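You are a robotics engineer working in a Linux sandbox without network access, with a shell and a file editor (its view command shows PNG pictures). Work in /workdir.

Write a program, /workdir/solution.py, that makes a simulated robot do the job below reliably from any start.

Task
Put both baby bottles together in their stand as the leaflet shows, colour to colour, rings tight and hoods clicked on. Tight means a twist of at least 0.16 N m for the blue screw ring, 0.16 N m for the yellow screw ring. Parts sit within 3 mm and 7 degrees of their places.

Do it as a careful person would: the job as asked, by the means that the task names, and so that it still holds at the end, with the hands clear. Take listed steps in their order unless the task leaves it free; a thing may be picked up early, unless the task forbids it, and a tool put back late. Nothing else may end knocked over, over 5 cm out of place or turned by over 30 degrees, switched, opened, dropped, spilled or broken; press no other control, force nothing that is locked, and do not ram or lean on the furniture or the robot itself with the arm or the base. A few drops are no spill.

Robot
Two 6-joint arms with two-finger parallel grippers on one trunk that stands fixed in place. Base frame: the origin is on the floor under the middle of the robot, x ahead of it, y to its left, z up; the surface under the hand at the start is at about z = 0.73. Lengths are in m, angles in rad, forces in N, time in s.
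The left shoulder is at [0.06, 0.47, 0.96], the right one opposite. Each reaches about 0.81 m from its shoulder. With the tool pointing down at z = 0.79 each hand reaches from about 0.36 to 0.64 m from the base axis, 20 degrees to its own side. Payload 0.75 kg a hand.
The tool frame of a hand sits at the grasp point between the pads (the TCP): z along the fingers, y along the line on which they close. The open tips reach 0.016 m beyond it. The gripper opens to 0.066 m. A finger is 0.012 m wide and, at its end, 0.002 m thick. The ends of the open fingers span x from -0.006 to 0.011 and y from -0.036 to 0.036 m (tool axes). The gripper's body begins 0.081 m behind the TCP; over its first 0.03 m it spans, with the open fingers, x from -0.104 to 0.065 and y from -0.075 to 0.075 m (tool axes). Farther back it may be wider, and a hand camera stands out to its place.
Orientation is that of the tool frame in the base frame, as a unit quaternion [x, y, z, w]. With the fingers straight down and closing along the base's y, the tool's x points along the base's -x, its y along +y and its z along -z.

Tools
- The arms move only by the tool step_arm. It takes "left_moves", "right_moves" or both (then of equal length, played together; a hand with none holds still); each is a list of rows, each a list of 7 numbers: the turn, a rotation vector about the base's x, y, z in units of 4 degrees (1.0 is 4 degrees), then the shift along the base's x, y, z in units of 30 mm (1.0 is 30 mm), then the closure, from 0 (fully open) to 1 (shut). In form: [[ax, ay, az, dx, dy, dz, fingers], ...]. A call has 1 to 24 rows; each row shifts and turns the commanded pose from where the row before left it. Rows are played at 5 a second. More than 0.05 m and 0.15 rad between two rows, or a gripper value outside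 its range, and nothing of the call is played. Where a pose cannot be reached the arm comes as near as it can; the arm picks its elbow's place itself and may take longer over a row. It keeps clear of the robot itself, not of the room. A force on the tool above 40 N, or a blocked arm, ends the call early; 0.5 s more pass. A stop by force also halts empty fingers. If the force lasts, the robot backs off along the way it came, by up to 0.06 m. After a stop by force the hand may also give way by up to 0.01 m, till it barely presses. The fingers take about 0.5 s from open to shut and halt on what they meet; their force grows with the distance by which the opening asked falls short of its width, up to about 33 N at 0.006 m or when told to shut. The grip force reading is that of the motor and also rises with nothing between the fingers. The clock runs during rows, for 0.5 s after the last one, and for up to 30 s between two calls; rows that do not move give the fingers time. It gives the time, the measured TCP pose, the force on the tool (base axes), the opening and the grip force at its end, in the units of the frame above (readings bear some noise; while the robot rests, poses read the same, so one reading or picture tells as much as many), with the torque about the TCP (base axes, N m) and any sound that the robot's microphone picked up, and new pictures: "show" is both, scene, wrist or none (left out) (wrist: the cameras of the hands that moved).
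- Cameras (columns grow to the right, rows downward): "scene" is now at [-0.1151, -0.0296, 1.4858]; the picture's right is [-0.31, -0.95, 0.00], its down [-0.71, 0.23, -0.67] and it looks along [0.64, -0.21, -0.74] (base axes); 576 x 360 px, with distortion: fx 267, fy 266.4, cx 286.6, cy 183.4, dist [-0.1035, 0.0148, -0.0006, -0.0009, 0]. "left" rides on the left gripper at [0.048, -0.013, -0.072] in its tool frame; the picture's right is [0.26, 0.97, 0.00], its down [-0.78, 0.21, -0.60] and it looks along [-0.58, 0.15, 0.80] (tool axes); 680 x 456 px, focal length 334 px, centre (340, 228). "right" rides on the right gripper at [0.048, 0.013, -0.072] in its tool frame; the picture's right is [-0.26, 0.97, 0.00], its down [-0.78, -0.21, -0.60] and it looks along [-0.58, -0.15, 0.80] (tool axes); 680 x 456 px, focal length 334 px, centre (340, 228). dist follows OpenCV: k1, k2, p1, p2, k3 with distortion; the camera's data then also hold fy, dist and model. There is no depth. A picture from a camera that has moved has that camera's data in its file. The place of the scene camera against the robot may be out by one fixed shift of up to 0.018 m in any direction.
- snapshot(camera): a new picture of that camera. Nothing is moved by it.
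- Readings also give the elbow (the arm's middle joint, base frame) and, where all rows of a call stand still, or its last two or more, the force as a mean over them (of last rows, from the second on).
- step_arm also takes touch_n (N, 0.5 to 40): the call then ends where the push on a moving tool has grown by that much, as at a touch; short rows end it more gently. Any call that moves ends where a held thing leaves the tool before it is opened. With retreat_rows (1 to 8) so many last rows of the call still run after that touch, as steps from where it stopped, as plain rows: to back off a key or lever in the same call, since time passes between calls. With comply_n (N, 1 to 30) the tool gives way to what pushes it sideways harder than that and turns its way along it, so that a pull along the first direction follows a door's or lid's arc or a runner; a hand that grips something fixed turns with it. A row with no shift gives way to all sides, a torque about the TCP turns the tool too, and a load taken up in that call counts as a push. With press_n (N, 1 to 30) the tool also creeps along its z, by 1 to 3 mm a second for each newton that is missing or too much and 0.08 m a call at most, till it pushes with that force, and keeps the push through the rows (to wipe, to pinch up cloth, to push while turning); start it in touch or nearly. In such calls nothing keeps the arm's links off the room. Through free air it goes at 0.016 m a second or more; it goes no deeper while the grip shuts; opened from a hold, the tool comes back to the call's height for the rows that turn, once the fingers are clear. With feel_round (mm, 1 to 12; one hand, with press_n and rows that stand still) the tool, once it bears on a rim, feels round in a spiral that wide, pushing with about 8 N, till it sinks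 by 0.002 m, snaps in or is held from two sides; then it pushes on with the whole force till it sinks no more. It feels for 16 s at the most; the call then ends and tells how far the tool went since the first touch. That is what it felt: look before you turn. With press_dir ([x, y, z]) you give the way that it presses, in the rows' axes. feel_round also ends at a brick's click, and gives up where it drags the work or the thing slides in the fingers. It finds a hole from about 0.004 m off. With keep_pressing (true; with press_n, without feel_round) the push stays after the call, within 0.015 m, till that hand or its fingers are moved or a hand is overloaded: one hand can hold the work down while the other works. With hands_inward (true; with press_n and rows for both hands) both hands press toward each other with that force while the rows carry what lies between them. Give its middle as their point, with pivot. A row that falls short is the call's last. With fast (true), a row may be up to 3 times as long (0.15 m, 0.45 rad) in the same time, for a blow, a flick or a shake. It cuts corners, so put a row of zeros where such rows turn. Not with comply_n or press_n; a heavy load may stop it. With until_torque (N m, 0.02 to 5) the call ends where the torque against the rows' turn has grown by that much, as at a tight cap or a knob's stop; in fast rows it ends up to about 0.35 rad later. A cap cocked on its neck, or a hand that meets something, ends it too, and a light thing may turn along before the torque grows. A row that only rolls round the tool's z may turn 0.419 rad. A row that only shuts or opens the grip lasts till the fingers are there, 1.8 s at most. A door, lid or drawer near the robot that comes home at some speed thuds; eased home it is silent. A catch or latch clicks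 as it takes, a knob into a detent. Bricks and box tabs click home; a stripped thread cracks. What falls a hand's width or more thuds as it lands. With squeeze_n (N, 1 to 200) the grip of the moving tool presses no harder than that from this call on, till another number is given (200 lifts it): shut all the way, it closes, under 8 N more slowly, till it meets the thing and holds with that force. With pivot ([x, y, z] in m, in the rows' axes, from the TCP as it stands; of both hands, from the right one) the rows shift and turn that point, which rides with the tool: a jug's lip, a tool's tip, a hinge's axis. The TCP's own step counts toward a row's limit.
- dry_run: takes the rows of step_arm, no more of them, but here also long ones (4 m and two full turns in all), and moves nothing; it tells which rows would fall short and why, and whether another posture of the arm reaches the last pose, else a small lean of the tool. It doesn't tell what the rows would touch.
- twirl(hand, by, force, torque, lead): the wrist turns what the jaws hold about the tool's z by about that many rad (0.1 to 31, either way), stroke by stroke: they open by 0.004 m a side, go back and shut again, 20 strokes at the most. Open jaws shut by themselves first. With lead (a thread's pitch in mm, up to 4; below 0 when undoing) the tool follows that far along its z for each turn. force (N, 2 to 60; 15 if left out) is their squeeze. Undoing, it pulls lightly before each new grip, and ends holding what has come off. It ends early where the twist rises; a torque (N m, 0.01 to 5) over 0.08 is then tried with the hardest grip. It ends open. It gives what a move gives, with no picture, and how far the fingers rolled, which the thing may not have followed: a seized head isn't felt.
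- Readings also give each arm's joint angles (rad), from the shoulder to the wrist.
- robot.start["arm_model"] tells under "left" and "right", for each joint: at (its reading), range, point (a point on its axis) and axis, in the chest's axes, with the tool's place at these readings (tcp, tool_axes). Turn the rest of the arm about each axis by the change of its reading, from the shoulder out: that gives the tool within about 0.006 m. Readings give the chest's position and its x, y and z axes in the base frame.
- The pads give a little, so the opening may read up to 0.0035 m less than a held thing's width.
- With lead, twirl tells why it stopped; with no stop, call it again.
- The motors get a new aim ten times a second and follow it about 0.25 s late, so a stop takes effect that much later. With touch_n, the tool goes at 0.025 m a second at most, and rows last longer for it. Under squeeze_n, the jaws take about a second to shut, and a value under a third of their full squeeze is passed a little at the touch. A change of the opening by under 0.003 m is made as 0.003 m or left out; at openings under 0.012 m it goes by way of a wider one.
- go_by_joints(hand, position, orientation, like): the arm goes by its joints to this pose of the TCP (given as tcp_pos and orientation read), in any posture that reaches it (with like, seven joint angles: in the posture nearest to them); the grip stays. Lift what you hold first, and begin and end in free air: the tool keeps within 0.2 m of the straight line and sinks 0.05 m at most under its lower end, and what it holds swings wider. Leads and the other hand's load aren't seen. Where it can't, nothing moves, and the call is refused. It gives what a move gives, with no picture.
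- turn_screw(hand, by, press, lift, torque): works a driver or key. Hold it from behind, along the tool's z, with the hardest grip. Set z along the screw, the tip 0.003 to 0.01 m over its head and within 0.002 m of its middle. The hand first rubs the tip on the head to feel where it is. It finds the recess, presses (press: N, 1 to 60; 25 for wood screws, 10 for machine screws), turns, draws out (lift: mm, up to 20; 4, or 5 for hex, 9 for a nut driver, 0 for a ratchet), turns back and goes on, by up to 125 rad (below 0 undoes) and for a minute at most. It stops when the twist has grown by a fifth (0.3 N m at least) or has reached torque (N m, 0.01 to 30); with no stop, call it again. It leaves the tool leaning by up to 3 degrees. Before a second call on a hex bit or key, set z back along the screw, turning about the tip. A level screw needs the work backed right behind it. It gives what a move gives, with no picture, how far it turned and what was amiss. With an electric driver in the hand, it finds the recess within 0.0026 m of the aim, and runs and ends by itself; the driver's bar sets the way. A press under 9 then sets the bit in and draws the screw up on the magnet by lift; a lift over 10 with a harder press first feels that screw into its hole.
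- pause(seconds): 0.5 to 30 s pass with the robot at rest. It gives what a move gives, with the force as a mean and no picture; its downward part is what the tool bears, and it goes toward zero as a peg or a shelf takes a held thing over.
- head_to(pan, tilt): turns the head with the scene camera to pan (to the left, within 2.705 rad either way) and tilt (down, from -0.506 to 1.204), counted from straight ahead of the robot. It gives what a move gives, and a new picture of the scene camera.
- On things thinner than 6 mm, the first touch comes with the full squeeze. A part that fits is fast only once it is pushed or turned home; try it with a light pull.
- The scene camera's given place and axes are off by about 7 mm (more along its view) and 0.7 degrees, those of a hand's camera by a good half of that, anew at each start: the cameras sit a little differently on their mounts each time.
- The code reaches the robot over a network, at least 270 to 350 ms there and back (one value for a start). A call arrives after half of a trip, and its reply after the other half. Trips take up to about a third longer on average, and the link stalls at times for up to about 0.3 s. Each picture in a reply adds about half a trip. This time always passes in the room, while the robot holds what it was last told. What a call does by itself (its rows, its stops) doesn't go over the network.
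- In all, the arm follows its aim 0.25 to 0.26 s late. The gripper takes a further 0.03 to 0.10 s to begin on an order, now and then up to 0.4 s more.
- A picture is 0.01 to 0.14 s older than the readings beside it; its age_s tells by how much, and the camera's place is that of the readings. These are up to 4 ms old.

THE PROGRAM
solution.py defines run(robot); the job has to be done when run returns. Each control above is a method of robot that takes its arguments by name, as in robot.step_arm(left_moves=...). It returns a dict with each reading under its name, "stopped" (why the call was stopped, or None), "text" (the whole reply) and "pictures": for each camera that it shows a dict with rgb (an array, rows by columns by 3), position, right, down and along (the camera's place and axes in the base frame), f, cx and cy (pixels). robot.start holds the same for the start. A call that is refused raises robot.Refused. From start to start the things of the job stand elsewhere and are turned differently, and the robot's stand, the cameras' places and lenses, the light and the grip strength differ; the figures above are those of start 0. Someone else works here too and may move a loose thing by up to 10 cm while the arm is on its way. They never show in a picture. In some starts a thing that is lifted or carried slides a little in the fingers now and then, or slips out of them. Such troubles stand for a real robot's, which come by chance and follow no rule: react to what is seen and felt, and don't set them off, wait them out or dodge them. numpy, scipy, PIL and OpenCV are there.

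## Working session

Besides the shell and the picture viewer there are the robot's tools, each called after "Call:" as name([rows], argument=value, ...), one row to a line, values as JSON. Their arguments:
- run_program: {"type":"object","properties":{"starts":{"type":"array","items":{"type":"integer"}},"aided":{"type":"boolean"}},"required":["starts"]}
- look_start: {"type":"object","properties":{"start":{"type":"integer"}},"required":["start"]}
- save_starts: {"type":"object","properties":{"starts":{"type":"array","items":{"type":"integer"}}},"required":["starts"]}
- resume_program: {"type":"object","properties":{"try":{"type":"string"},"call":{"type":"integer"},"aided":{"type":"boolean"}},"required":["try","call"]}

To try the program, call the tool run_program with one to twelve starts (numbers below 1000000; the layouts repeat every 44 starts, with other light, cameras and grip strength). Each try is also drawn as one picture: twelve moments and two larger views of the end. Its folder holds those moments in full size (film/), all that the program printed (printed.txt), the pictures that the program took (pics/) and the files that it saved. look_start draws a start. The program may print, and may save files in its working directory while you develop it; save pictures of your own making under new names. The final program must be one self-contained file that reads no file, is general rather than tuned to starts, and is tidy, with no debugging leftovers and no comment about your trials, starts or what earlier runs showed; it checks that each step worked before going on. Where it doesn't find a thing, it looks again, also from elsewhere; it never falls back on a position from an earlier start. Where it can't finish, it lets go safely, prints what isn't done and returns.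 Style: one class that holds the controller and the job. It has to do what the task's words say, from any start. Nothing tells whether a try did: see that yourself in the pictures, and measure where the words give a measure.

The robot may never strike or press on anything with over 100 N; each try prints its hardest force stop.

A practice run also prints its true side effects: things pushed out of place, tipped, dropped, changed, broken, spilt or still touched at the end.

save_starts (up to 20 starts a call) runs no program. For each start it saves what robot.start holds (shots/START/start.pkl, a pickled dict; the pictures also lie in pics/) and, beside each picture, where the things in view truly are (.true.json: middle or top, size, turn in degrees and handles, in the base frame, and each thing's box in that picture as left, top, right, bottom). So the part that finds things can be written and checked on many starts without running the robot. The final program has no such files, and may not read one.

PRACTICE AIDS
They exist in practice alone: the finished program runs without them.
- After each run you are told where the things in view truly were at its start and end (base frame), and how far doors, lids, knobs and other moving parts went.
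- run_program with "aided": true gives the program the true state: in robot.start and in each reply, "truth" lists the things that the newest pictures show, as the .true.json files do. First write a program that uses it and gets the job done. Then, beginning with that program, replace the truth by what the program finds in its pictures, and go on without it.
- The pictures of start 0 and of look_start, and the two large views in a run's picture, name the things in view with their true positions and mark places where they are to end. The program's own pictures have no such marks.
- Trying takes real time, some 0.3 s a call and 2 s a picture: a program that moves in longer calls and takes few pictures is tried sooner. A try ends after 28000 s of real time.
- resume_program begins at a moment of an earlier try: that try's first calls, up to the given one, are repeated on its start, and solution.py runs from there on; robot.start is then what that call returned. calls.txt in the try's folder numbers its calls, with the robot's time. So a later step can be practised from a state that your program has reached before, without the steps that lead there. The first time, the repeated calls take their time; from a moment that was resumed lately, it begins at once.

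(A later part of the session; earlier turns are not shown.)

```bash
cd /workdir; cat dev/p2.py
```

```text
class BottleJob:
    """The controller and the job. A step that fails raises RuntimeError; the job then looks again and retries."""

    def __init__(self, robot):
        self.robot, self.reading = robot, robot.start
        self.arms = {hand: SimpleNamespace(calibration=np.zeros(15), aim=forward(hand, self.joints(hand) - SAG),
                                           closure=0.0, load=None, grasp=None, hold=None, taken_at=0.0, origin=None)
                     for hand in SHOULDER}
        self.rng = np.random.default_rng(0)
        self.head, self.scene_error = HEAD_POSES[0], np.zeros(6)
        self.board, self.stand = make_thing("board", "green"), make_thing("stand", "white")
        self.loose = [make_thing(kind, "tan" if kind == "teat" else colour) for kind, colour in ORDER]
        self.things = []
        self.stacks = {}
        self.sounds = ""

    # Kinematics

    def joints(self, hand):
        axes = Rotation.from_quat(self.reading[hand + "_orientation"]).as_matrix()
        return inverse(hand, np.array(self.reading[hand + "_tcp_pos"]), axes)

    def tool(self, hand, q=None, calibration=None):
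        """The true pose of the tool at these joint readings."""
        c = self.arms[hand].calibration if calibration is None else calibration
        p, axes = forward(hand, (self.joints(hand) if q is None else q) + c[:6])
        return p + c[12:], axes

    def camera(self, hand, q, calibration=None):
        c = self.arms[hand].calibration if calibration is None else calibration
        offset, mount = camera_mount(hand)
        return compose(self.tool(hand, q, c), (offset + c[6:9], turn(c[9:12]) @ mount))

    def joints_for(self, hand, pose):
        c = self.arms[hand].calibration
        return inverse(hand, pose[0] - c[12:], pose[1], REACH + 0.006) - c[:6]

    def line(self, hand, pose, step=0.03, start=None):
        """Joint waypoints along a straight line of the tool."""
        p, axes = start or self.tool(hand)
        shift, rotation = pose[0] - p, turn_of(pose[1] @ axes.T)
        count = int(max(1, np.ceil(np.linalg.norm(shift) / step), np.ceil(np.linalg.norm(rotation) / 0.1)))
        return [self.joints_for(hand, (p + shift * t, turn(rotation * t) @ axes)) for t in np.arange(1, count + 1) / count]

    @staticmethod
    def sweep(hand, start, end):
        """Joint waypoints along a straight line of the joints."""
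        poses = [forward(hand, start + (end - start) * t) for t in np.linspace(0, 1, 9)]
        need = max(max(np.linalg.norm(b[0] - a[0]) / 0.028, np.linalg.norm(turn_of(b[1] @ a[1].T)) / 0.11)
                   for a, b in zip(poses, poses[1:]))
        count = int(np.ceil(8 * need)) or 1
        return [start + (end - start) * (i + 1) / count for i in range(count)]

    # Room to move

    def ground(self, points):
        on_board = (abs((points - self.board.p) @ self.board.R)[..., :2] < self.board.shape.half).all(-1)
        return np.where(on_board, BOARD_Z, TABLE_Z)

    def others(self, *ignored):
        return [thing for thing in self.things if not any(thing is other for other in (self.board, *ignored))]

    def room(self, pose, obstacles, extra=()):
        """The least distance of the open gripper, and of extra points on it, from the table, the leaflet and the obstacles."""
        local = np.vstack([GRIPPER, *extra])
        points = local @ pose[1].T + pose[0]
        over = points[:, 2] - self.ground(points)
        over += np.where(local[:, 2] > -0.01, np.minimum(4 * over, 0.012), 0)
        before_leaflet = self.board.p[0] + LEAFLET + 0.6 * (points[:, 2] - TABLE_Z) - points[:, 0]
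        near = [thing for thing in obstacles if np.linalg.norm(thing.p - pose[0]) < 0.35]
        return min(over.min(), before_leaflet.min() + 0.01, *(distance_to(thing, points) for thing in near))

    def load_points(self, hand):
        arm = self.arms[hand]
        return [arm.load.shape.hull @ arm.grasp[1] + invert(arm.grasp)[0]] if arm.load else []

    def strain(self, hand, pose):
        """How awkward a pose is for the arm; infinite where it can't take it."""
        reach = np.linalg.norm(pose[0] - self.arms[hand].calibration[12:] - HAND * pose[1][:, 2] - SHOULDER[hand])
        body = pose[0] - 0.14 * pose[1][:, 2]
        before_chest = body[0] - CHEST_X + max(0, body[2] - CHEST_Z) * 5
        if reach > REACH or before_chest < 0:
            return np.inf
        q = self.joints_for(hand, pose)
        if (q < JOINT_RANGE[0]).any() or (q > JOINT_RANGE[1]).any():
            return np.inf
        return 8 * max(0, reach - 0.56, 0.02 - before_chest) + 0.6 * max(0, 0.6 - q[4]) + 0.1 * abs(q[3]) + 0.1 * abs(q[5])

    def effort(self, hand, pose, rise, obstacles, limit=3.0):
        """The cost of coming down to a pose from that far above it; infinite beyond the limit."""
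        cost = (np.pi - tilt_of(pose[1])) ** 2
        for height in (0, rise):
            cost += self.strain(hand, raised(pose, height)) / 2 if cost < limit else np.inf
        if cost < limit:
            room = min(self.room(raised(pose, height), obstacles) for height in (0, 0.025))
            cost += 60 * max(0, 0.015 - room) if room > 0.004 else np.inf
        return cost if cost < limit else np.inf

    # Motion

    def command_for(self, hand, q, press=0.0):
        """The pose to ask for so that the soft joints rest at q and press down with that force."""
        give = jacobian(hand, q)[2] * press / STIFFNESS if press else 0
        return forward(hand, q - SAG - give)

    def follow(self, hand, path, rest=0, press=0.0, **options):
        """Plays joint waypoints, then that many rows at rest."""
        arm, rows = self.arms[hand], []
        for q, force in zip(path, np.broadcast_to(press, len(path))):
            (p, axes), arm.aim = arm.aim, self.command_for(hand, q, force)
            row = np.r_[turn_of(arm.aim[1] @ axes.T), arm.aim[0] - p]
            count = 1 + int(max(np.linalg.norm(row[:3]) / 0.145, np.linalg.norm(row[3:]) / 0.048))
            rows += [[*(row / count / np.repeat([np.radians(4), 0.03], 3)).tolist(), arm.closure]] * count
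        rows += [[0.0] * 6 + [arm.closure]] * rest
        for first in range(0, len(rows), 24):
            self.reading = self.robot.step_arm(**{hand + "_moves": rows[first:first + 24]}, **options)
            self.log(hand)  #D
            self.sounds += " ".join(line for line in self.reading["text"].splitlines() if line.startswith("heard"))
            if self.reading["stopped"] or "out of reach" in self.reading["text"]:
                arm.aim = forward(hand, self.joints(hand))
                raise RuntimeError(f"the {hand} arm stopped short: {self.reading['stopped'] or 'out of reach'}")

    def grip(self, hand, closure, **options):
        self.arms[hand].closure = closure
        self.follow(hand, [], rest=1, **options)
        return self.reading[hand + "_gripper_width"]

    def trim(self, hand, pose, point=np.zeros(3), gain=1.0):
        """Takes the tool's miss of a pose as an error of the command; gives the miss at a point of the tool."""
        arm, (p, axes), (now, now_axes) = self.arms[hand], pose, self.tool(hand)
        miss = p + axes @ point - now - now_axes @ point
        rotation = turn_of(axes @ now_axes.T)
        rotation *= gain * (np.linalg.norm(rotation) > 0.012)
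        arm.aim = arm.aim[0] - gain * miss + np.cross(rotation, axes @ point), turn(-rotation) @ arm.aim[1]
        return miss

    def settle(self, hand, pose, point=np.zeros(3), within=0.001, level=0.003):
        """Comes down to a pose, always the same way for the joints' friction, till a point of the tool is in place."""
        arm = self.arms[hand]
        p, axes = self.tool(hand, self.joints_for(hand, pose) - RUN_UP)
        back = p - pose[0] + HAND * (pose[1] - axes)[:, 2]
        start = pose[0] + 0.025 * back / back[2] + 0.01 * unit(np.cross(UP, pose[0] - SHOULDER[hand])), pose[1]
        corner = pose[0] + 0.014 * back / back[2], pose[1]
        for attempt in range(5):
            path = self.line(hand, start, 0.015)
            self.follow(hand, path + path[-1:] + self.line(hand, corner, 0.004, start) + self.line(hand, pose, 0.0025, corner), 1)
            miss = self.trim(hand, pose, point, 0)
            askew = np.linalg.norm(turn_of(pose[1] @ self.tool(hand)[1].T))
            self.note(f"      settle {attempt} miss {np.round(miss * 1000, 1)} {askew:.3f}")  #D
            if np.linalg.norm(miss[:2]) < within and abs(miss[2]) < level and askew < 0.02:
                arm.aim = arm.aim[0] - miss[2] * UP, arm.aim[1]
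                return
            self.trim(hand, pose, point, 0.7 if attempt else 1.0)
        if np.linalg.norm(miss) > 0.006:
            raise RuntimeError(f"the {hand} hand doesn't come to its place")

    def travel(self, hand, goal):
        """Goes to a pose in free air, no higher than the things on the way ask for."""
        start, extra, obstacles = self.tool(hand), self.load_points(hand), self.others(self.arms[hand].load)
        wanted = min(0.022, self.room(goal, obstacles, extra) - 0.003)
        for lift in np.arange(0, 0.3, 0.02):
            first = raised(start, lift)
            last = raised(goal, max(0, first[0][2] - goal[0][2]) if lift else 0)
            across = self.sweep(hand, self.joints_for(hand, first), self.joints_for(hand, last))
            if all(self.room(pose, obstacles, extra) > wanted for pose in [first] + [self.tool(hand, q) for q in across]):
                break
        else:
            raise RuntimeError(f"the {hand} hand finds no free way")
        rise = self.line(hand, first, 0.015, start) if lift else []
        descent = self.line(hand, goal, 0.02, last) if last[0][2] > goal[0][2] else []
        self.follow(hand, rise + rise[-1:] + across + across[-1:] * 2 + descent, rest=1)
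        if np.linalg.norm(self.tool(hand)[0] - goal[0]) > 0.04:
            raise RuntimeError(f"the {hand} hand was held up on its way")

    def park(self, hand):
        if np.linalg.norm(self.tool(hand)[0] - PARK[hand]) > 0.04:
            self.travel(hand, (PARK[hand], tool_axes(0, 0)))

    def make_way_for(self, hand):
        self.park("left" if hand == "right" else "right")

    # Seeing

    def scene_view(self):
        self.reading = self.robot.head_to(pan=self.head[0], tilt=self.head[1])
        picture = self.reading["pictures"]["scene"]
        rgb = np.asarray(picture["rgb"])
        view = SimpleNamespace(hand=None, f=2 * picture["f"], centre=np.array(rgb.shape[1::-1]) - 0.5, error=self.scene_error)
        lens = np.array([[picture["f"], 0, picture["cx"] - 0.5], [0, picture.get("fy", picture["f"]), picture["cy"] - 0.5], [0, 0, 1]])
        straight = np.array([[view.f, 0, view.centre[0]], [0, view.f, view.centre[1]], [0, 0, 1]])
        lookup = cv2.initUndistortRectifyMap(lens, np.array(picture.get("dist", np.zeros(5)), float), None, straight,
                                             (2 * rgb.shape[1], 2 * rgb.shape[0]), cv2.CV_32FC1)
        view.given = np.array(picture["position"]), self.camera_axes(picture)
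        return self.develop(view, cv2.remap(rgb, *lookup, cv2.INTER_CUBIC))

    def hand_view(self, hand):
        self.follow(hand, [], rest=1, show="wrist")
        picture = self.reading["pictures"][hand]
        view = SimpleNamespace(hand=hand, f=picture["f"], centre=np.array([picture["cx"], picture["cy"]]) - 0.5, error=np.zeros(6))
        view.q = inverse(hand, np.array(self.reading[hand + "_tcp_pos"]), self.camera_axes(picture) @ camera_mount(hand)[1].T)
        return self.develop(view, np.asarray(picture["rgb"]))

    @staticmethod
    def camera_axes(picture):
        return Rotation.from_matrix(np.column_stack([picture["right"], picture["down"], picture["along"]])).as_matrix()

    def develop(self, view, rgb):
        self.keep(view, rgb)  #D
        view.image = (cv2.GaussianBlur(rgb.astype(np.float32), (0, 0), 0.7) * 100).astype(np.uint16)
        view.maps, view.held = colour_maps(rgb), []
        self.aim_view(view)
        return view

    def aim_view(self, view):
        p, axes = self.camera(view.hand, view.q) if view.hand else view.given
        view.p, view.R = p + view.error[:3], turn(view.error[3:]) @ axes

    def look_around(self, hand, points):
        """A picture of each point that the hand can get a view of, each from another side."""
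        self.make_way_for(hand)
        views = []
        for point in points:
            for _ in range(200):
                heading = bearing(hand, point) + self.rng.uniform(-0.7, 0.7)
                axes = tool_axes(heading, self.rng.uniform(-0.1, 0.55)) @ about_z(self.rng.choice([-1.4, -0.7, 0, 0, 0.7, 1.4]))
                sight = axes @ [self.rng.uniform(-0.5, -0.25), self.rng.uniform(-0.2, 0.2), 1]
                offset = axes @ camera_mount(hand)[0]
                height = max(0.92, point[2] + 0.1) + self.rng.uniform(0, 0.06)
                pose = point + sight * (height + offset[2] - point[2]) / sight[2] - offset, axes
                if self.strain(hand, pose) < 0.45 and self.room(pose, self.others()) > 0.035:
                    self.travel(hand, pose)
                    views.append(self.hand_view(hand))
                    break
        return views

    def look_beside(self, hand, pose):
        """Two pictures of what lies under a pose, past the fingers and their load."""
        across = unit(pose[1][:, 1] * [1, 1, 0])
        backward = np.cross(UP, across) * (0.015 + 0.1 * pose[1][2, 0])
        obstacles, views = self.others(self.arms[hand].load), []
        for side in (1, -1, 0.5, -0.5, 0):
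            choices = [(pose[0] + 0.065 * side * across + share * backward + lift * UP, pose[1])
                       for share in (1, 0, -1) for lift in np.arange(0, 0.1, 0.015)]
            free = [p for p in choices if self.strain(hand, p) < np.inf and self.room(p, obstacles, self.load_points(hand)) > 0.018]
            if free and len(views) < 2:
                self.travel(hand, free[0])
                views.append(self.inspect(hand) if self.arms[hand].load else self.hand_view(hand))
        return views or [self.hand_view(hand)]

    def adjust(self, matches, things, calibrate=False):
        """One Gauss-Newton step on the things' poses and, if asked, on the arms' calibration and each view's own error."""
        matches = [match for match in matches if match is not None and len(match.points)]
        views = list({id(match.view): match.view for match in matches}.values()) if calibrate else []
        column, spreads, misses = {}, [], []

        def add(key, spread, miss):
            column[key] = slice(len(spreads), len(spreads) + len(spread))
            spreads.extend(spread)
            misses.extend(miss)

        for thing in things:
            p, axes, spread = thing.prior
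            rotation = turn_of(turn_between(axes[:, 2], thing.R[:, 2]) if thing.shape.round else thing.R @ axes.T)
            add(id(thing), spread, np.r_[(thing.p - p) @ thing.R, rotation @ thing.R])
        for hand in self.arms if calibrate else ():
            add(hand, CALIBRATION_SPREAD, self.arms[hand].calibration)
        for view in views:
            add(id(view), np.repeat((0.0003, 0.001) if view.hand else (0.015, 0.015), 3), view.error)
        normal = np.diag(np.array(spreads) ** -2.0)
        gradient = normal @ misses
        motions = {}
        for view in views:
            motion = np.zeros((6, len(spreads)))
            motion[:, column[id(view)]] = np.eye(6)
            if view.hand:
                p, axes = self.camera(view.hand, view.q)
                for i, d in enumerate(np.eye(15) * 1e-5):
                    moved, turned = self.camera(view.hand, view.q, self.arms[view.hand].calibration + d)
                    motion[:, column[view.hand].start + i] = np.r_[moved - p, turn_of(turned @ axes.T)] / 1e-5
            motions[id(view)] = twist_about(view.p, np.eye(3)) @ motion
        for match in matches:
            motion = -motions[id(match.view)] if calibrate else np.zeros((6, len(spreads)))
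            motion[:, column[id(match.thing)]] = twist_about(match.thing.p, match.thing.R)
            square, slope = twist_equations(match)
            used = np.flatnonzero(motion.any(0))
            normal[np.ix_(used, used)] += motion[:, used].T @ square @ motion[:, used]
            gradient += motion.T @ slope
        step = -np.linalg.solve(normal, gradient)
        for thing in things:
            change = step[column[id(thing)]]
            thing.p, thing.R = thing.p + thing.R @ change[:3], thing.R @ turn(change[3:])
        for hand in self.arms if calibrate else ():
            self.arms[hand].calibration = self.arms[hand].calibration + step[column[hand]]
        for view in views:
            view.error = view.error + step[column[id(view)]]
            self.aim_view(view)

    def fit(self, views, things, distances=(), spans=(10, 6, 4, 3, 2), calibrate=False):
        """Fits the things to the pictures, by colour within the distances, then by edges within the spans.

        Gives the share of each one's outline that the pictures confirm."""
        for distance in distances:
            matches = [match_blob(view, thing, self.things, distance) for view in views for thing in things]
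            for _ in range(6 if calibrate else 3):
                self.adjust(matches, things, calibrate)
            for view in views:
                self.aim_view(view)
        for span in spans:
            matches = [match_edges(view, thing, self.things, span) for view in views for thing in things]
            for _ in range(3):
                self.adjust(matches, things, calibrate)
        own = [[match for match in matches if match is not None and match.thing is thing] for thing in things]
        return [sum(match.confirmed for match in some) / max(30, sum(match.expected for match in some)) for some in own]

    def refine(self, thing, views, shift, tilt):
        """Fits a thing that should be near its pose, searching ever wider till it fits well; gives the best share."""
        set_prior(thing, shift, tilt)
        fits = []
        for distances, spans in (((), (8, 5, 3, 2)), ((), (24, 16, 10, 6, 4, 3, 2)), ((0.012,), (12, 8, 5, 3, 2))):
            thing.p, thing.R = thing.prior[:2]
            fits.append((*self.fit(views, [thing], distances, spans), thing.p, thing.R))
            if fits[-1][0] > 0.85:
                break
        share, thing.p, thing.R = max(fits, key=lambda fit: fit[0])
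        return share

    def knows(self, thing):
        return any(thing is other for other in self.things)

    def forget(self, thing):
        self.things = [other for other in self.things if other is not thing]

    def near_edge(self, p):
        outside = (abs((p - self.board.p) @ self.board.R)[:2] - self.board.shape.half).max()
        return abs(outside) < 0.03

    def guesses(self, view, thing, attitudes):
        """Poses on the table at which the thing would explain a patch of its colour, best first."""
        shape, colour, offset = thing.pieces[-1]
        patches = np.where(covered(view, self.things), 0, view.maps[COLOURS.index(colour)])
        scale = pixels_per_metre(view, on_level(view, view.centre[None], BOARD_Z)[0].clip([0.2, -0.5, 0], [0.6, 0.3, 1]))
        step = max(3, int(0.014 * scale))
        rows, columns = np.nonzero(cv2.blur(patches, (3 * step, 3 * step))[::step, ::step] > 50)
        pixels = np.column_stack([columns, rows]) * step
        found = []
        for axes in attitudes:
            middle = axes @ (offset + UP * shape.height / 2)
            foot = -(shape.hull @ axes[2]).min() if thing.shape.round else 0
            places = on_level(view, pixels, BOARD_Z + foot + middle[2])
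            for pixel, place in zip(pixels, places):
                if (place[:2] > WORK_AREA[0]).all() and (place[:2] < [self.board.p[0] + LEAFLET, WORK_AREA[1, 1]]).all():
                    level = self.ground(place) + foot + middle[2]
                    thing.p, thing.R = on_level(view, pixel[None], level)[0] - middle, axes
                    match = match_blob(view, thing, self.things, 0.009)
                    if match is not None:
                        p = on_level(view, (pixel + match.shift)[None], level)[0] - middle
                        found.append((match.score * min(1, match.count / 30), p, axes))
        best = []
        for _, p, axes in sorted(found, key=lambda guess: -guess[0]):
            if len(best) < 3 and all(np.linalg.norm(p - a) > 0.015 or np.linalg.norm(axes - b) > 0.9 for a, b in best):
                best.append((p, axes))
        return best

    def locate(self, thing, views):
        """Fits a thing that is roughly placed; one that seems to stand flat is set on what it stands on."""
        flat = not thing.shape.round or (not any(view.hand for view in views) and tilt_of(thing.R) < 0.01)
        set_prior(thing, [0.012, 0.012, 0.0005 if flat else 0.005], 0.003 if flat else 0.25)
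        share, = self.fit(views, [thing], (0.012,), (12, 8, 6, 4, 3, 2))
        if not flat and tilt_of(thing.R) < 0.07 and abs(lowest(thing) - self.ground(thing.p)) < 0.004:
            thing.p, thing.R = np.r_[middle_of(thing)[:2], self.ground(thing.p)], np.eye(3)
            set_prior(thing, [0.003, 0.003, 0.0003], 0.001)
            share, = self.fit(views, [thing], spans=(4, 3, 2))
        return share

    def search(self, thing, views, enough, fallen=False):
        """Looks for a thing among what the known things don't explain, and adds it to them if it is found."""
        self.forget(thing)
        attitudes = [about_z(a) for a in SPINS] if thing.kind == "stand" else [np.eye(3)]
        if fallen:
            attitudes += [about_z(a) @ about_y(tilt) for tilt in PARTS[thing.kind].rests for a in SPINS[::2 if tilt < 3 else 24]]
        best, before = (0, thing.p, thing.R), (thing.p, thing.R)
        for view in views:
            for thing.p, thing.R in self.guesses(view, thing, attitudes):
                share = self.locate(thing, views)
                self.note(f"      guess {thing.name} {share:.2f} {np.round(thing.p, 3)} {tilt_of(thing.R):.2f}")  #D
                best = max(best, (share, thing.p, thing.R), key=lambda fit: fit[0])
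                if share > 0.88:
                    break
            if best[0] > 0.8:
                break
        thing.p, thing.R = best[1:] if best[0] > enough else before
        if best[0] > enough:
            self.things.append(thing)
        return best[0] > enough

    def search_missing(self, views):
        for enough, fallen in ((0.78, False), (0.55, True)):
            for part in self.loose:
                if not self.knows(part):
                    self.search(part, views, enough, fallen)

    def find_board(self, scene):
        rows, columns = np.nonzero(cv2.erode(scene.maps[COLOURS.index("green")], np.ones((3, 3), np.uint8)) > 150)
        points = on_level(scene, np.column_stack([columns, rows]), BOARD_Z)[:, :2]
        points = points[(points > WORK_AREA[0]).all(1) & (points < WORK_AREA[1]).all(1)]
        if len(points) < 2000:
            return False
        low, high = np.percentile(points, [0.5, 99.5], axis=0)
        self.board.p, self.board.R = np.r_[(low + high) / 2, TABLE_Z], np.eye(3)
        set_prior(self.board, [0.02, 0.02, 0.0005], 0.002)
        self.fit([scene], [self.board], spans=(20, 12, 6, 3))
        self.things = [self.board]
        return True

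    def overview(self, scene):
        if not (self.find_board(scene) and self.search(self.stand, [scene], 0.35)):
            return False
        for part in self.loose:
            self.search(part, [scene], 0.45)
        return True

    def calibrate(self, views, distances):
        """Fits both arms and all known things to the pictures together, and drops the things that they don't bear out."""
        for thing in self.things:
            level = not thing.shape.round or (tilt_of(thing.R) < 0.05 and not self.near_edge(thing.p))
            set_prior(thing, [0.02, 0.02, 0.0004 if level else 0.006], 0.002 if level else 0.2)
        shares = self.fit(views, self.things, distances, (10, 6, 4, 3, 2) if distances else (4, 3, 2), calibrate=True)
        self.note("calibrate " + " ".join(f"{t.name} {s:.2f}" for t, s in zip(self.things, shares)))  #D
        self.things = [thing for thing, share in zip(self.things, shares) if share > (0.78 if distances else 0.55) or not thing.shape.round]
        return np.median(shares) > 0.5

    def identify(self, scene, views):
        """Calibrates the arms and finds the parts."""
        if not self.calibrate([scene] + views, (0.035, 0.012)):
            return False
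        self.search_missing(views)
        self.calibrate([scene] + views, ())
        self.scene_error = scene.error
        for part in self.loose:
            if self.knows(part):
                self.locate(part, views)
        return True

    def survey(self):
        for hand in self.arms:
            self.travel(hand, (PARK[hand], tool_axes(0, 0)))
        for self.head in HEAD_POSES:
            scene = self.scene_view()
            if not self.overview(scene):
                continue
            views = []
            for hand, side in (("right", -1), ("left", 1)):
                places = np.column_stack([np.resize([0.05, -0.04, 0.1], 9), side * np.linspace(0.24, -0.08, 9), np.full(9, 0.03)])
                views += self.look_around(hand, self.board.p + places)
            self.dump_survey(scene, views)  #D
            if self.identify(scene, views):
                return
            for arm in self.arms.values():
                arm.calibration = np.zeros(15)
            self.park("left")
        raise RuntimeError("the stand and the parts weren't found")
```

```bash
cd /workdir; cat dev/p3.py
```

```text
    def confirms(self, view, thing):
        """Whether the picture shows the thing in its place, or can't show it."""
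        match = match_edges(view, thing, self.things, 4)
        self.note(f"      confirm {thing.name} {match and (match.confirmed, match.expected)}")  #D
        return match is None or match.expected < 15 or match.confirmed > 0.45 * match.expected

    def find_stand(self, views, anywhere=False):
        """Fits the stand with all that stands in it, then each bottle in its socket; tells whether it was found."""
        stand, things = self.stand, self.things
        whole = make_thing("stand", "white", np.r_[stand.p[:2], BOARD_Z], stand.R)
        whole.pieces[1:1] = [(shape, shade, offset + SOCKET_AT[colour])
                             for colour, stack in self.stacks.items() for shape, shade, offset in stack.pieces]
        self.things = [self.board] + self.others(stand, *self.stacks.values(), *(arm.load for arm in self.arms.values()))
        share = self.refine(whole, views, [0.006, 0.006, 0.0005], 0.002)
        found = share > 0.58 or anywhere and self.search(whole, views, 0.55)
        self.things = things
        self.note(f"      stand {share:.2f} {found} moved {np.round((whole.p - stand.p) * 1000, 1)} yaw {np.degrees(turn_of(whole.R)[2]):.1f}")  #D
        if found:
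            stand.p, stand.R = whole.p, about_z(turn_of(whole.R)[2])
            for colour, stack in self.stacks.items():
                stack.p, stack.R = stand.p + stand.R @ SOCKET_AT[colour], np.eye(3)
                set_prior(stack, [0.0008, 0.0008, 0.0002], 0.001)
                self.fit(views, [stack], spans=(5, 3, 2))
        self.sketch(views[0], "stand")  #D
        self.sketch(views[-1], "stand")  #D
        return found

    def check_stand(self, views):
        if not self.find_stand(views):
            raise RuntimeError("the stand isn't where it was")

    def review(self):
        """Checks from the head that all things are where they were, and looks for those that aren't."""
        for hand in self.arms:
            self.park(hand)
        scene = self.scene_view()
        for part in self.loose:
            if self.knows(part) and not self.confirms(scene, part):
                self.forget(part)
        if not self.confirms(scene, self.stand):
            self.find_stand([scene], anywhere=True)
            self.check_stand(self.study(self.stand.p))
        missing = [part for part in self.loose if not self.knows(part)]
        self.search_missing([scene])
        self.note(f"   missing {[part.name for part in missing]}") if missing else None  #D
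        for part in missing:
            self.forget(part)
        for part in missing:
            if not self.knows(part):
                self.search_missing(self.study(np.r_[middle_of(part)[:2], BOARD_Z + 0.02]))

    def study(self, p, count=3):
        """Pictures of a place from several sides, by the nearer hand."""
        return self.look_around(min(self.arms, key=lambda hand: np.linalg.norm(SHOULDER[hand] - p)), [p] * count)

    def hunt(self, part, colour):
        """Looks for a missing part in its seat, then all over the table; tells whether it is in its seat."""
        if self.on_seat(part, colour, self.study(self.seat(part, colour))):
            return True
        for place in [np.array([x, y, BOARD_Z]) for y in (-0.1, -0.32, 0.12, -0.55, 0.35) for x in (0.28, 0.54)]:
            if not self.knows(part):
                self.search_missing(self.study(place, 2))
        if not self.knows(part):
            raise RuntimeError(f"the {part.name} wasn't found")
        return False

    # Planning

    def seat(self, part, colour):
        foot = self.stacks[colour].p if colour in self.stacks else self.stand.p + self.stand.R @ SOCKET_AT[colour]
        return foot + PARTS[part.kind].seat * UP

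    def part_for(self, kind, colour):
        parts = [part for part in self.loose if part.kind == kind and part.colour in (colour, "tan")]
        return max(parts, key=lambda part: (self.knows(part), part.p @ self.stand.R @ SOCKET_AT[colour]))

    def grips(self, part):
        """Each hand, grasp and hold for a part; from its foot's side the fingers can take it only where it is widest."""
        return [(hand, grasp_of(hold, lean), hold) for hand in self.arms for hold in map(HOLDS.get, PARTS[part.kind].holds)
                for lean in LEANS if abs(lean) < 1.5 or hold.width > 2 * part.shape.radius - 0.001]

    def held_grip(self, hand):
        """The grip that a hand has; fingers that came lower than planned are no reason to reject a place."""
        arm = self.arms[hand]
        return hand, raised(arm.grasp, max(0, arm.taken_at - arm.grasp[0][2])), arm.hold

    def efforts(self, grips, frame, obstacles):
        """For each grip of a part that has this pose, the least effort, and the pose spun about its axis for that."""
        costs, frames = np.full(len(grips), 3.0), [None] * len(grips)
        for turned in (spun(frame, spin) for spin in SPINS):
            for i, (hand, grasp, hold) in enumerate(grips):
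                if turned[1][2] @ grasp[1][:, 2] < -0.2:
                    cost = hold.bother + self.effort(hand, compose(turned, grasp), 0.085, obstacles, costs[i] - hold.bother)
                    if cost < costs[i]:
                        costs[i], frames[i] = cost, turned
        return np.where(costs < 3, costs, np.inf), frames

    def foresee(self, part):
        """What will stand in the way when it is this part's turn."""
        kinds = list(PARTS)[:list(PARTS).index(part.kind) + 1]
        towers = [make_thing("bottle", colour, self.stand.p + self.stand.R @ at) for colour, at in SOCKET_AT.items()]
        for tower in towers:
            tower.pieces = [(SHAPES[kind], tower.colour, PARTS[kind].seat * UP) for kind in kinds]
        return towers + [thing for thing in self.others(part) if thing.kind not in kinds[:-1]]

    def hemmed_in(self, part):
        """Whether a part can be gripped much better now than at its turn."""
        if part.shifted or not self.knows(part):
            return False
        now, later = (min(self.efforts(self.grips(part), (part.p, part.R), obstacles)[0])
                      for obstacles in (self.others(part), self.foresee(part)))
        return later > max(0.65, now + 0.2)

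    def spots(self, part, lying):
        """Poses on free parts of the board, near both arms, in which to set a part down."""
        grid = [self.board.p + self.board.R @ (x, y, BOARD_Z - TABLE_Z) for x in np.linspace(-0.115, 0.115, 13)
                for y in np.linspace(-0.245, 0.245, 25)]
        room = [min(distance_to(thing, np.array([p + 0.005 * UP])) for thing in self.others(part)) for p in grid]
        remote = [max(np.linalg.norm((p - shoulder)[:2]) for shoulder in SHOULDER.values()) for p in grid]
        order = np.argsort(np.array(remote) - 2 * np.minimum(room, 0.09))
        frames = []
        for i in order:
            if len(frames) < 18 and room[i] > 0.046 and all(np.linalg.norm(grid[i] - p) > 0.035 for p, _ in frames):
                frames.append((np.r_[grid[i][:2], BOARD_Z], np.eye(3)))
        for i in [i for i in order if lying and room[i] > 0.04 + part.shape.height / 2][:8:4]:
            for axes in (about_z(a) @ about_y(tilt) for tilt in PARTS[part.kind].rests if tilt < 3 for a in SPINS[::2]):
                foot = grid[i][:2] - axes[:2, 2] * part.shape.height / 2
                frames.append((np.r_[foot, BOARD_Z - (part.shape.hull @ axes[2]).min()], axes))
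        return frames

    def plan(self, part, colour, early, holder=None):
        """The next move: a grip, the part's pose as it is picked up or put down, and whether that is its seat.

        A part goes by way of the board where no single grip serves well, or where it is too early for its seat."""
        grips, seat = self.grips(part), self.seat(part, colour)
        count, around_seat = len(grips), self.others(part, self.stacks.get(colour))
        if holder:
            first = np.r_[np.full(count, np.inf), 0]
            grips.append(self.held_grip(holder))
        else:
            first, starts = self.efforts(grips, (part.p, part.R), around_seat if part.p[2] > 0.8 else self.others(part))
        onward, ends = self.efforts(grips, (seat, np.eye(3)), around_seat)
        onward[[hold.bother > 0 for _, _, hold in grips]] = np.inf
        rest = onward + (np.inf if early else 0)
        if min(first + rest) > RELAY_EFFORT + 0.6:
            lying = not any(cost < 1.5 and tilt_of(grasp[1]) > 2.1 for cost, (_, grasp, _) in zip(first, grips))
            obstacles = self.others(part) + (self.foresee(part)[:2] if early else [])
            tables = [self.efforts(grips, spot, obstacles) for spot in self.spots(part, lying)]
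            for costs, frames in tables * 2:
                detour = costs + RELAY_EFFORT + min((costs + onward)[:count])
                ends = [new if better else old for new, old, better in zip(frames, ends, detour < rest)]
                rest, onward = np.minimum(rest, detour), np.minimum(onward, detour)
        i = np.argmin(first + rest)
        if first[i] + rest[i] == np.inf:
            raise RuntimeError(f"no grip brings the {part.name} to its place")
        self.note(f"   plan {part.name}->{colour} {grips[i][0]} lean {np.pi - tilt_of(grips[i][1][1]):.2f} low {grips[i][2].low} cost {first[i]:.2f}+{rest[i]:.2f} from {np.round(part.p, 3)} to {np.round(ends[i][0], 3)} tilt {tilt_of(ends[i][1]):.2f} early {early}")  #D
        return grips[i], (ends if holder else starts)[i], ends[i][0] is seat

    def plan_stroke(self, stack):
        """The hand, the grasp and the run of headings that turn a ring farthest with the least lean."""
        strokes = []
        for hand in self.arms:
            spins = bearing(hand, stack.p) + np.arange(13, -14, -1) * 0.135
            for lean in np.arange(0, 0.85, 0.1):
                grasp = grasp_of(HOLDS["collar"], lean)
                costs = np.array([self.effort(hand, compose((stack.p + RING_HOME * UP, about_z(spin)), grasp), 0.04,
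                                              self.others(stack), lean ** 2 + 0.55) for spin in spins])
                able = np.flatnonzero(costs < np.inf)
                for run in np.split(able, np.flatnonzero(np.diff(able) > 1) + 1):
                    if len(run) > 6:
                        strokes.append((2 * lean ** 2 + 7 / len(run), hand, grasp, spins[run]))
        if not strokes:
            raise RuntimeError("no hand can turn the ring")
        return min(strokes, key=lambda stroke: stroke[0])[1:]

    # Handling

    def lower(self, hand, pose, height, beyond=0.0, lag=0.0047):
        """Comes down to a pose from that far above it in short stages; tells whether the hand kept up within the lag."""
        stages = [raised(pose, h) for h in np.linspace(height, 0.002, 2 + int(height / 0.014))]
        for above, below in zip(stages, stages[1:]):
            self.follow(hand, self.line(hand, below, 0.003, above))
            miss = self.trim(hand, below, gain=0)
            self.note(f"      lower {(below[0][2] - pose[0][2]) * 1000:.0f} miss {np.round(miss * 1000, 1)} F {self.reading[hand + '_ft_force']} w {self.reading[hand + '_gripper_width']}")  #D
            if miss[2] < -lag:
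                return False
            self.trim(hand, below, gain=0.6 if miss[2] > -0.55 * lag else 0)
        self.follow(hand, self.line(hand, raised(pose, -beyond), 0.003, stages[-1]), rest=1)
        self.note(f"      lowered miss {np.round((pose[0] - self.tool(hand)[0]) * 1000, 1)} F {self.reading[hand + '_ft_force']} w {self.reading[hand + '_gripper_width']}")  #D
        return True

    def rise(self, hand, height):
        self.follow(hand, self.line(hand, raised(self.tool(hand), height), 0.008), rest=1)

    def let_go(self, hand):
        """Takes the weight off the hand, opens it and lifts it clear of what it held."""
        arm, tool = self.arms[hand], self.tool(hand)
        part, arm.load = arm.load, None
        self.follow(hand, self.line(hand, tool))
        self.grip(hand, 0.0)
        if part:
            (part.p, part.R), part.squash = compose(tool, invert(arm.grasp)), np.ones(3)
            self.rise(hand, highest(part) + 0.04 - tool[0][2])

    def holds(self, hand):
        return self.reading[hand + "_gripper_width"] > 0.3 * self.arms[hand].hold.width

    def inspect(self, hand):
        """Measures how the held part sits in the fingers; gives the picture."""
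        arm, view = self.arms[hand], self.hand_view(hand)
        part, kind, tool = arm.load, PARTS[arm.load.kind], self.tool(hand, view.q)
        if not self.holds(hand):
            raise RuntimeError(f"the {part.name} slipped out of the fingers")
        if part.kind in SOFT:
            dent = max(0, arm.hold.width - self.reading[hand + "_gripper_width"] - 0.0004)
            part.squash[1] = 1 - min(dent, 0.006) / HOLDS[kind.holds[0]].width
        share = 0.0
        for slide, swing in ((0, 0), (0.005, 0), (0, 2.5), (0, -2.5), (0.01, 0), (0.016, 0), (0.023, 0)):
            if share < 0.8:
                part.p, part.R = raised(compose((tool[0], tool[1] @ about_y(swing * kind.sway)), invert(arm.grasp)), -slide)
                fitted = self.refine(part, [view], [0.003, 0.0005, 0.003], [0.004, kind.sway])
                if not share or fitted > share + 0.05:
                    share, best = fitted, (part.p, part.R)
        part.p, part.R = best
        self.note(f"      held {share:.2f} w {self.reading[hand + '_gripper_width']} foot {np.round(invert(arm.grasp)[0] * 1000, 1)} -> {np.round(compose(invert(tool), (part.p, part.R))[0] * 1000, 1)} axis {np.round(arm.grasp[1][2], 3)} -> {np.round(tool[1].T @ part.R[:, 2], 3)}")  #D
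        self.sketch(view, "held", part)  #D
        if share < 0.58:
            raise RuntimeError(f"the {part.name} isn't seen clearly in the fingers")
        arm.grasp, view.held = compose(invert((part.p, part.R)), tool), [SimpleNamespace(**vars(part))]
        return view

    def check_hold(self, hand):
        arm = self.arms[hand]
        if arm.grasp[0][2] - arm.taken_at > PARTS[arm.load.kind].slack:
            raise RuntimeError(f"the {arm.load.name} slid in the fingers")

    def confirm_near(self, thing, views):
        """Corrects the pose of a thing that should be about where it was."""
        before, flat = (thing.p, thing.R), tilt_of(thing.R) < 0.03
        share = self.refine(thing, views, [0.005, 0.005, 0.0005] if flat else 0.004, 0.002 if flat else 0.05)
        self.note(f"      near {thing.name} {share:.2f} moved {np.round((thing.p - before[0]) * 1000, 1)}")  #D
        self.sketch(views[-1], "near")  #D
        if share < 0.5:
            thing.p, thing.R = before
            raise RuntimeError(f"the {thing.name} isn't where it was")

    def close_on(self, hand, hold, pose, axis, tries):
        """Shuts the fingers, again a little up or down the axis while they catch the wrong width."""
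        for attempt in range(tries):
< truncated lines 251-267 >
...d_view(hand)])
        pose = compose((part.p, part.R), grasp)
        self.settle(hand, raised(pose, height), within=0.002)
        if not self.lower(hand, pose, height, 0.001, lag=0.009):
            raise RuntimeError(f"the {hand} hand met something over the {part.name}")
        self.close_on(hand, hold, pose, part.R[:, 2], 3 if part.kind == "teat" else 1)
        arm.load, arm.hold, arm.taken_at, arm.origin = part, hold, grasp[0][2], (part.p, part.R)
        arm.grasp = (self.tool(hand)[0] - part.p) @ part.R * [1, 0, 1], grasp[1]
        self.rise(hand, 0.025)
        self.inspect(hand)
        self.check_hold(hand)

    def set_down(self, hand, frame):
        pose = compose(frame, self.arms[hand].grasp)
        self.settle(hand, raised(pose, 0.025), within=0.004)
        self.lower(hand, pose, 0.025, 0.003)
        self.let_go(hand)

    def set_aside(self, hand, frame):
        part = self.arms[hand].load
        self.travel(hand, raised(compose(frame, self.arms[hand].grasp), 0.05))
        self.inspect(hand)
        self.set_down(hand, frame)
        part.p, part.R = frame

    def unload(self, hand):
        """Sets the held part down by feel, on the nearest good spot or else where it came from."""
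        arm = self.arms[hand]
        choices = [(99, arm.origin)]
        for spot in self.spots(arm.load, True):
            (cost,), (frame,) = self.efforts([self.held_grip(hand)], spot, self.others(arm.load))
            choices.append((cost + 2 * tilt_of(spot[1]) + 3 * np.linalg.norm(spot[0] - self.tool(hand)[0]), frame))
        frame = min(choices, key=lambda choice: choice[0])[1]
        self.travel(hand, raised(compose(frame, arm.grasp), 0.04))
        self.set_down(hand, frame)

    def deliver(self, hand, colour, axes):
        """Lines the held part up over its seat, by eye, and lets it go once it has sunk into it.

        Where it meets the rim it is lifted and tried again, a little along the camera's sight, which is judged least well."""
        arm = self.arms[hand]
        part, kind, self.sounds, aside = arm.load, PARTS[arm.load.kind], "", 0

        def pose(height):
            return compose((self.seat(part, colour) + aside + height * UP, axes), arm.grasp)

        def lined_up(height, within, tilt):
            miss = part.p - self.seat(part, colour) - aside - height * UP
            self.note(f"      lined up {height} {np.round(miss * 1000, 1)} tilt {tilt_of(part.R):.3f} {self.true_offset(part, colour)}")  #D
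            return np.linalg.norm(miss[:2]) < within and abs(miss[2]) < 0.0033 and tilt_of(part.R) < tilt

        def hover(height, within):
            self.settle(hand, pose(height), invert(arm.grasp)[0], within)
            views.append(self.inspect(hand))
            return self.find_stand(views[-4:])

        views = self.look_beside(hand, pose(kind.clear))
        self.check_hold(hand)
        seen = self.find_stand(views)
        self.travel(hand, pose(kind.clear + 0.024))
        if not hover(kind.clear, 0.004) and not seen:
            self.check_stand(views[-1:])
        for nudge in (0, 0, 0.0012, -0.0012)[:kind.tries]:
            aside = nudge * unit(np.cross(pose(0)[1][:, 1], UP))
            for _ in range(3):
                hover(kind.gap, kind.within)
                if lined_up(kind.gap, 1.5 * kind.within, 0.05):
                    break
            if self.lower(hand, pose(0), kind.gap, 0.0015) and self.inspect(hand) and lined_up(0, 0.005, 0.12):
                self.let_go(hand)
                return self.on_seat(part, colour, [self.hand_view(hand)]) or self.on_seat(part, colour, self.study(part.p))
            self.rise(hand, 0.012)
            views.clear()
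        self.rise(hand, kind.clear)
        raise RuntimeError(f"the {part.name} didn't go into its seat")

    def on_seat(self, part, colour, views):
        """Whether the pictures show the part in its seat; if so, it joins that bottle."""
        self.forget(part)
        self.things.append(part)
        part.p, part.R = self.seat(part, colour), np.eye(3)
        self.find_stand(views)
        part.p = seat = self.seat(part, colour)
        share = self.refine(part, views, 0.0015, 0.05)
        miss = part.p - seat
        self.note(f"   on seat {share:.2f} {np.round(miss * 1000, 1)} tilt {tilt_of(part.R):.3f} {self.true_offset(part, colour)}")  #D
        self.sketch(views[0], "seat")  #D
        if share < 0.65 or np.linalg.norm(miss[:2]) > 0.0028 or abs(miss[2]) > 0.003 or tilt_of(part.R) > 0.07:
            self.forget(part)
            if len(views) > 1:
                self.search_askew(part, seat, views)
            return False
        self.loose = [other for other in self.loose if other is not part]
        if part.kind == "bottle":
            part.p, part.R = np.r_[middle_of(part)[:2], BOARD_Z + SOCKET_AT[colour][2]], np.eye(3)
            self.stacks[colour] = part
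        else:
            self.stacks[colour].pieces.append((part.shape, part.colour, PARTS[part.kind].seat * UP))
            self.forget(part)
        return True

    def search_askew(self, part, seat, views):
        """Looks for a part that hangs crooked on its seat."""
        fits = []
        for axes in [np.eye(3)] + [about_z(a) @ about_y(tilt) for tilt in (0.3, 0.65, 1.0) for a in SPINS[::3]]:
            part.p, part.R = seat + 0.01 * (UP - axes[:, 2]) + 0.003 * UP, axes
            set_prior(part, 0.008, 0.25)
            fits.append((*self.fit(views, [part], (0.015,), (12, 8, 5, 3, 2)), part.p, part.R))
        share, part.p, part.R = max(fits, key=lambda fit: fit[0])
        self.note(f"   askew {share:.2f} {np.round((part.p - seat) * 1000, 1)} tilt {tilt_of(part.R):.3f}")  #D
        if share > 0.6:
            self.things.append(part)

    # The steps

    def next_part(self, kind, colour):
        """The part to handle now, its bottle's colour, and whether it is only to be moved out of a tight corner."""
        queue = [(self.part_for(*step), step[1], step != (kind, colour)) for step in ORDER[ORDER.index((kind, colour)):]]
        return next((entry for entry in queue if entry[0].kind != kind and self.hemmed_in(entry[0])), queue[0])

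    def mount(self, kind, colour):
        """Brings a part to its seat; first moves aside the parts that would be out of reach later."""
        for _ in range(8):
            self.review()
            for part in self.loose:
                if part.kind == kind and part.colour in (colour, "tan") and not self.knows(part) and self.hunt(part, colour):
                    return
            part, bottle, early = self.next_part(kind, colour)
            part.shifted |= early
            if (tilt_of(part.R) > 0.03 or self.near_edge(part.p)) and self.locate(part, self.study(middle_of(part))) < 0.55:
                self.forget(part)
                continue
            (hand, grasp, hold), (part.p, part.R), _ = self.plan(part, bottle, early)
            self.make_way_for(hand)
            self.pick(part, hand, grasp, hold)
            _, frame, seated = self.plan(part, bottle, early, hand)
            if not seated:
                self.set_aside(hand, frame)
            elif self.deliver(hand, colour, frame[1]):
                return
        raise RuntimeError(f"the {colour} bottle's {kind} isn't in its place")

    def ring_height(self, stack, views):
        """Measures where a bottle is and how high its ring sits on it."""
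        self.check_stand(views)
        shape, colour, offset = stack.pieces.pop()
        ring = make_thing("ring", colour, stack.p + offset)
        share = self.refine(ring, views, [0.0005, 0.0005, 0.002], 0.002)
        height = ring.p[2] - stack.p[2] if share > 0.55 else offset[2]
        stack.pieces.append((shape, colour, height * UP))
        self.note(f"   ring {share:.2f} height {offset[2] * 1000:.1f} -> {height * 1000:.1f} {self.true_ring(colour)}")  #D
        return height

    def twist(self, hand, path, press):
        """Plays a part of a stroke; gives the torque against it."""
        self.follow(hand, path, press=press)
        self.note(f"      turn {len(path)} F {self.reading[hand + '_ft_force']} T {self.reading[hand + '_ft_torque']} w {self.reading[hand + '_gripper_width']} p {np.round(self.tool(hand)[0] * 1000, 1)}")  #D
        return self.reading[hand + "_ft_torque"][2]

    def stroke(self, hand, path, heights, friction):
        """Turns the gripped ring, pressing on it so that the bottle's foot holds against the twist.

        Near home it goes bit by bit and feels the twist. Gives how far it got and whether the ring is tight."""
        press = SCREW_PRESS * np.interp(heights - RING_HOME, [0.001, 0.0015], [1, 0.75])
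        last, twists = max(0, (heights > RING_HOME + 0.001).sum() - 1), [0, 0]
        self.twist(hand, path[:1] * 3 + path[:last + 1], np.r_[press[0] * np.arange(1, 4) / 4, press[:last + 1]])
        while last < len(path) - 1 and not (twists[-2] > TWIST and twists[-1] > 1.4 * TWIST):
            first, last = last + 1, min(last + 3, len(path) - 1)
            twists.append(self.twist(hand, path[first:last + 1], press[first:last + 1]) - friction)
        self.follow(hand, [path[last]] * 3, press=press[last] * np.array([2, 1, 0]) / 3)
        return last, twists[-2] > TWIST and twists[-1] > 1.4 * TWIST

    def tighten(self, colour):
        """Screws a ring down stroke by stroke, always about the same axis, so that the stand doesn't wander."""
        self.review()
        stack = self.stacks[colour]
        hand, grasp, spins = self.plan_stroke(stack)
        self.note(f"   stroke {hand} lean {np.pi - tilt_of(grasp[1]):.2f} spins {spins[0]:.2f} {spins[-1]:.2f}")  #D

        def pose(spin, height):
            return compose((foot + height * UP, about_z(spin)), grasp)

        def path(heights):
            return [self.joints_for(hand, pose(*at)) for at in np.broadcast(spins, heights)]

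        foot = stack.p
        self.make_way_for(hand)
        height = self.ring_height(stack, self.look_beside(hand, pose(np.median(spins), RING_HOME + 0.06)))
        foot, last, tight = stack.p, 6, False
        self.travel(hand, pose(spins[0], height + 0.05))
        self.settle(hand, pose(spins[0], height + 0.024), within=0.004)
        friction = np.mean([self.twist(hand, path(height + 0.024)[i:i + 2], 0.0) for i in (1, 3, 5)])
        for _ in range(int(10 * np.pi / np.ptp(spins))):
            self.follow(hand, path(height + 0.024)[last::-1])
            self.check_stand([self.hand_view(hand)])
            self.note(f"   height {height * 1000:.1f} off {np.round((stack.p - foot) * 1000, 1)} {self.true_ring(colour)}")  #D
            if np.linalg.norm((stack.p - foot)[:2]) > 0.004:
                foot = stack.p
            self.settle(hand, pose(spins[0], height), within=0.0012, level=0.0016)
            self.close_on(hand, HOLDS["collar"], pose(spins[0], height), UP, 3)
            heights = np.maximum(RING_HOME, height - PITCH * (spins[0] - spins) / (2 * np.pi))
            last, tight = self.stroke(hand, path(heights - 0.0015), heights, friction)
            height = heights[last]
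            stack.pieces[-1] = (*stack.pieces[-1][:2], height * UP)
            self.grip(hand, 0.0)
            self.rise(hand, 0.055 if tight else 0.02)
            if tight:
                break
        if not tight or self.ring_height(stack, [self.hand_view(hand)]) > RING_HOME + 0.0042:
            raise RuntimeError(f"the {colour} ring isn't tight")

    def click(self, colour):
        """Presses on a hood's top with the shut fingers till it is heard to snap."""
        self.review()
        stack = self.stacks[colour]
        grips = [(hand, grasp_of(HOLDS["top"], lean), HOLDS["top"]) for hand in self.arms for lean in np.arange(0, 0.85, 0.1)]
        costs, frames = self.efforts(grips, (stack.p + stack.pieces[-1][2], np.eye(3)), self.others(stack))
        if min(costs) == np.inf:
            raise RuntimeError(f"no hand can press the {colour} hood")
        (hand, grasp, _), (_, axes) = grips[np.argmin(costs)], frames[np.argmin(costs)]
        self.make_way_for(hand)
        self.travel(hand, raised(compose((stack.p + stack.pieces[-1][2], axes), grasp), 0.035))
        self.check_stand([self.hand_view(hand)])
        pose = compose((stack.p + stack.pieces[-1][2], axes), grasp)
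        self.grip(hand, 1.0, squeeze_n=200)
        self.settle(hand, raised(pose, 0.008))
        self.lower(hand, pose, 0.008)
        q, force = self.joints_for(hand, pose), 0.0
        while "snap" not in self.sounds and force < 36:
            force += 6
            self.follow(hand, [q] * 3, press=force - np.array([4, 2, 0]))
            self.note(f"      press {force} F {self.reading[hand + '_ft_force']} p {np.round((self.tool(hand)[0] - pose[0]) * 1000, 1)}")  #D
        self.follow(hand, [q] * 4, press=force * np.arange(3, -1, -1) / 4)
        self.rise(hand, 0.04)
        self.grip(hand, 0.0)
        if "snap" not in self.sounds:
            raise RuntimeError(f"the {colour} hood didn't click")
        self.check_stand([self.hand_view(hand)])

    # The job

    def back_off(self):
        """Sets down what the hands carry, opens them and takes them out of the way."""
        for hand, arm in self.arms.items():
            if arm.load and not self.holds(hand):
                arm.load.squash = np.ones(3)
                self.forget(arm.load)
                arm.load = None
            if arm.load:
                self.unload(hand)
            elif arm.closure:
                self.let_go(hand)
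        for hand in self.arms:
            self.park(hand)

    def attempt(self, step, *arguments):
        for failures in range(8):
            try:
                if failures:
                    self.back_off()
                return step(*arguments)
            except (RuntimeError, self.robot.Refused) as trouble:
                print(f"Trouble: {trouble}")
                self.note(f"  !! {trouble} t={self.reading['t']} calls={self.calls}")  #D
        raise RuntimeError("it failed again and again")

    def run(self):
        steps = [("look at the table", self.survey)]
        for kind, colour in ORDER:
            steps.append((f"put the {kind} for the {colour} socket in place", self.mount, kind, colour))
            if kind == "ring":
                steps.append((f"tighten the {colour} ring", self.tighten, colour))
            if kind == "hood":
                steps.append((f"click the {colour} hood on", self.click, colour))
        try:
            while steps:
                self.checkpoint(steps)  #D
                self.attempt(*steps[0][1:])
                steps.pop(0)
        except RuntimeError:
            print("Not done: " + "; ".join(step[0] for step in steps))
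        try:
            self.attempt(self.back_off)
        except RuntimeError:
            print("Not done: clear the hands")
        if not steps:
            print("Both bottles are together in the stand.")


def run(robot):
    BottleJob(robot).run()
```

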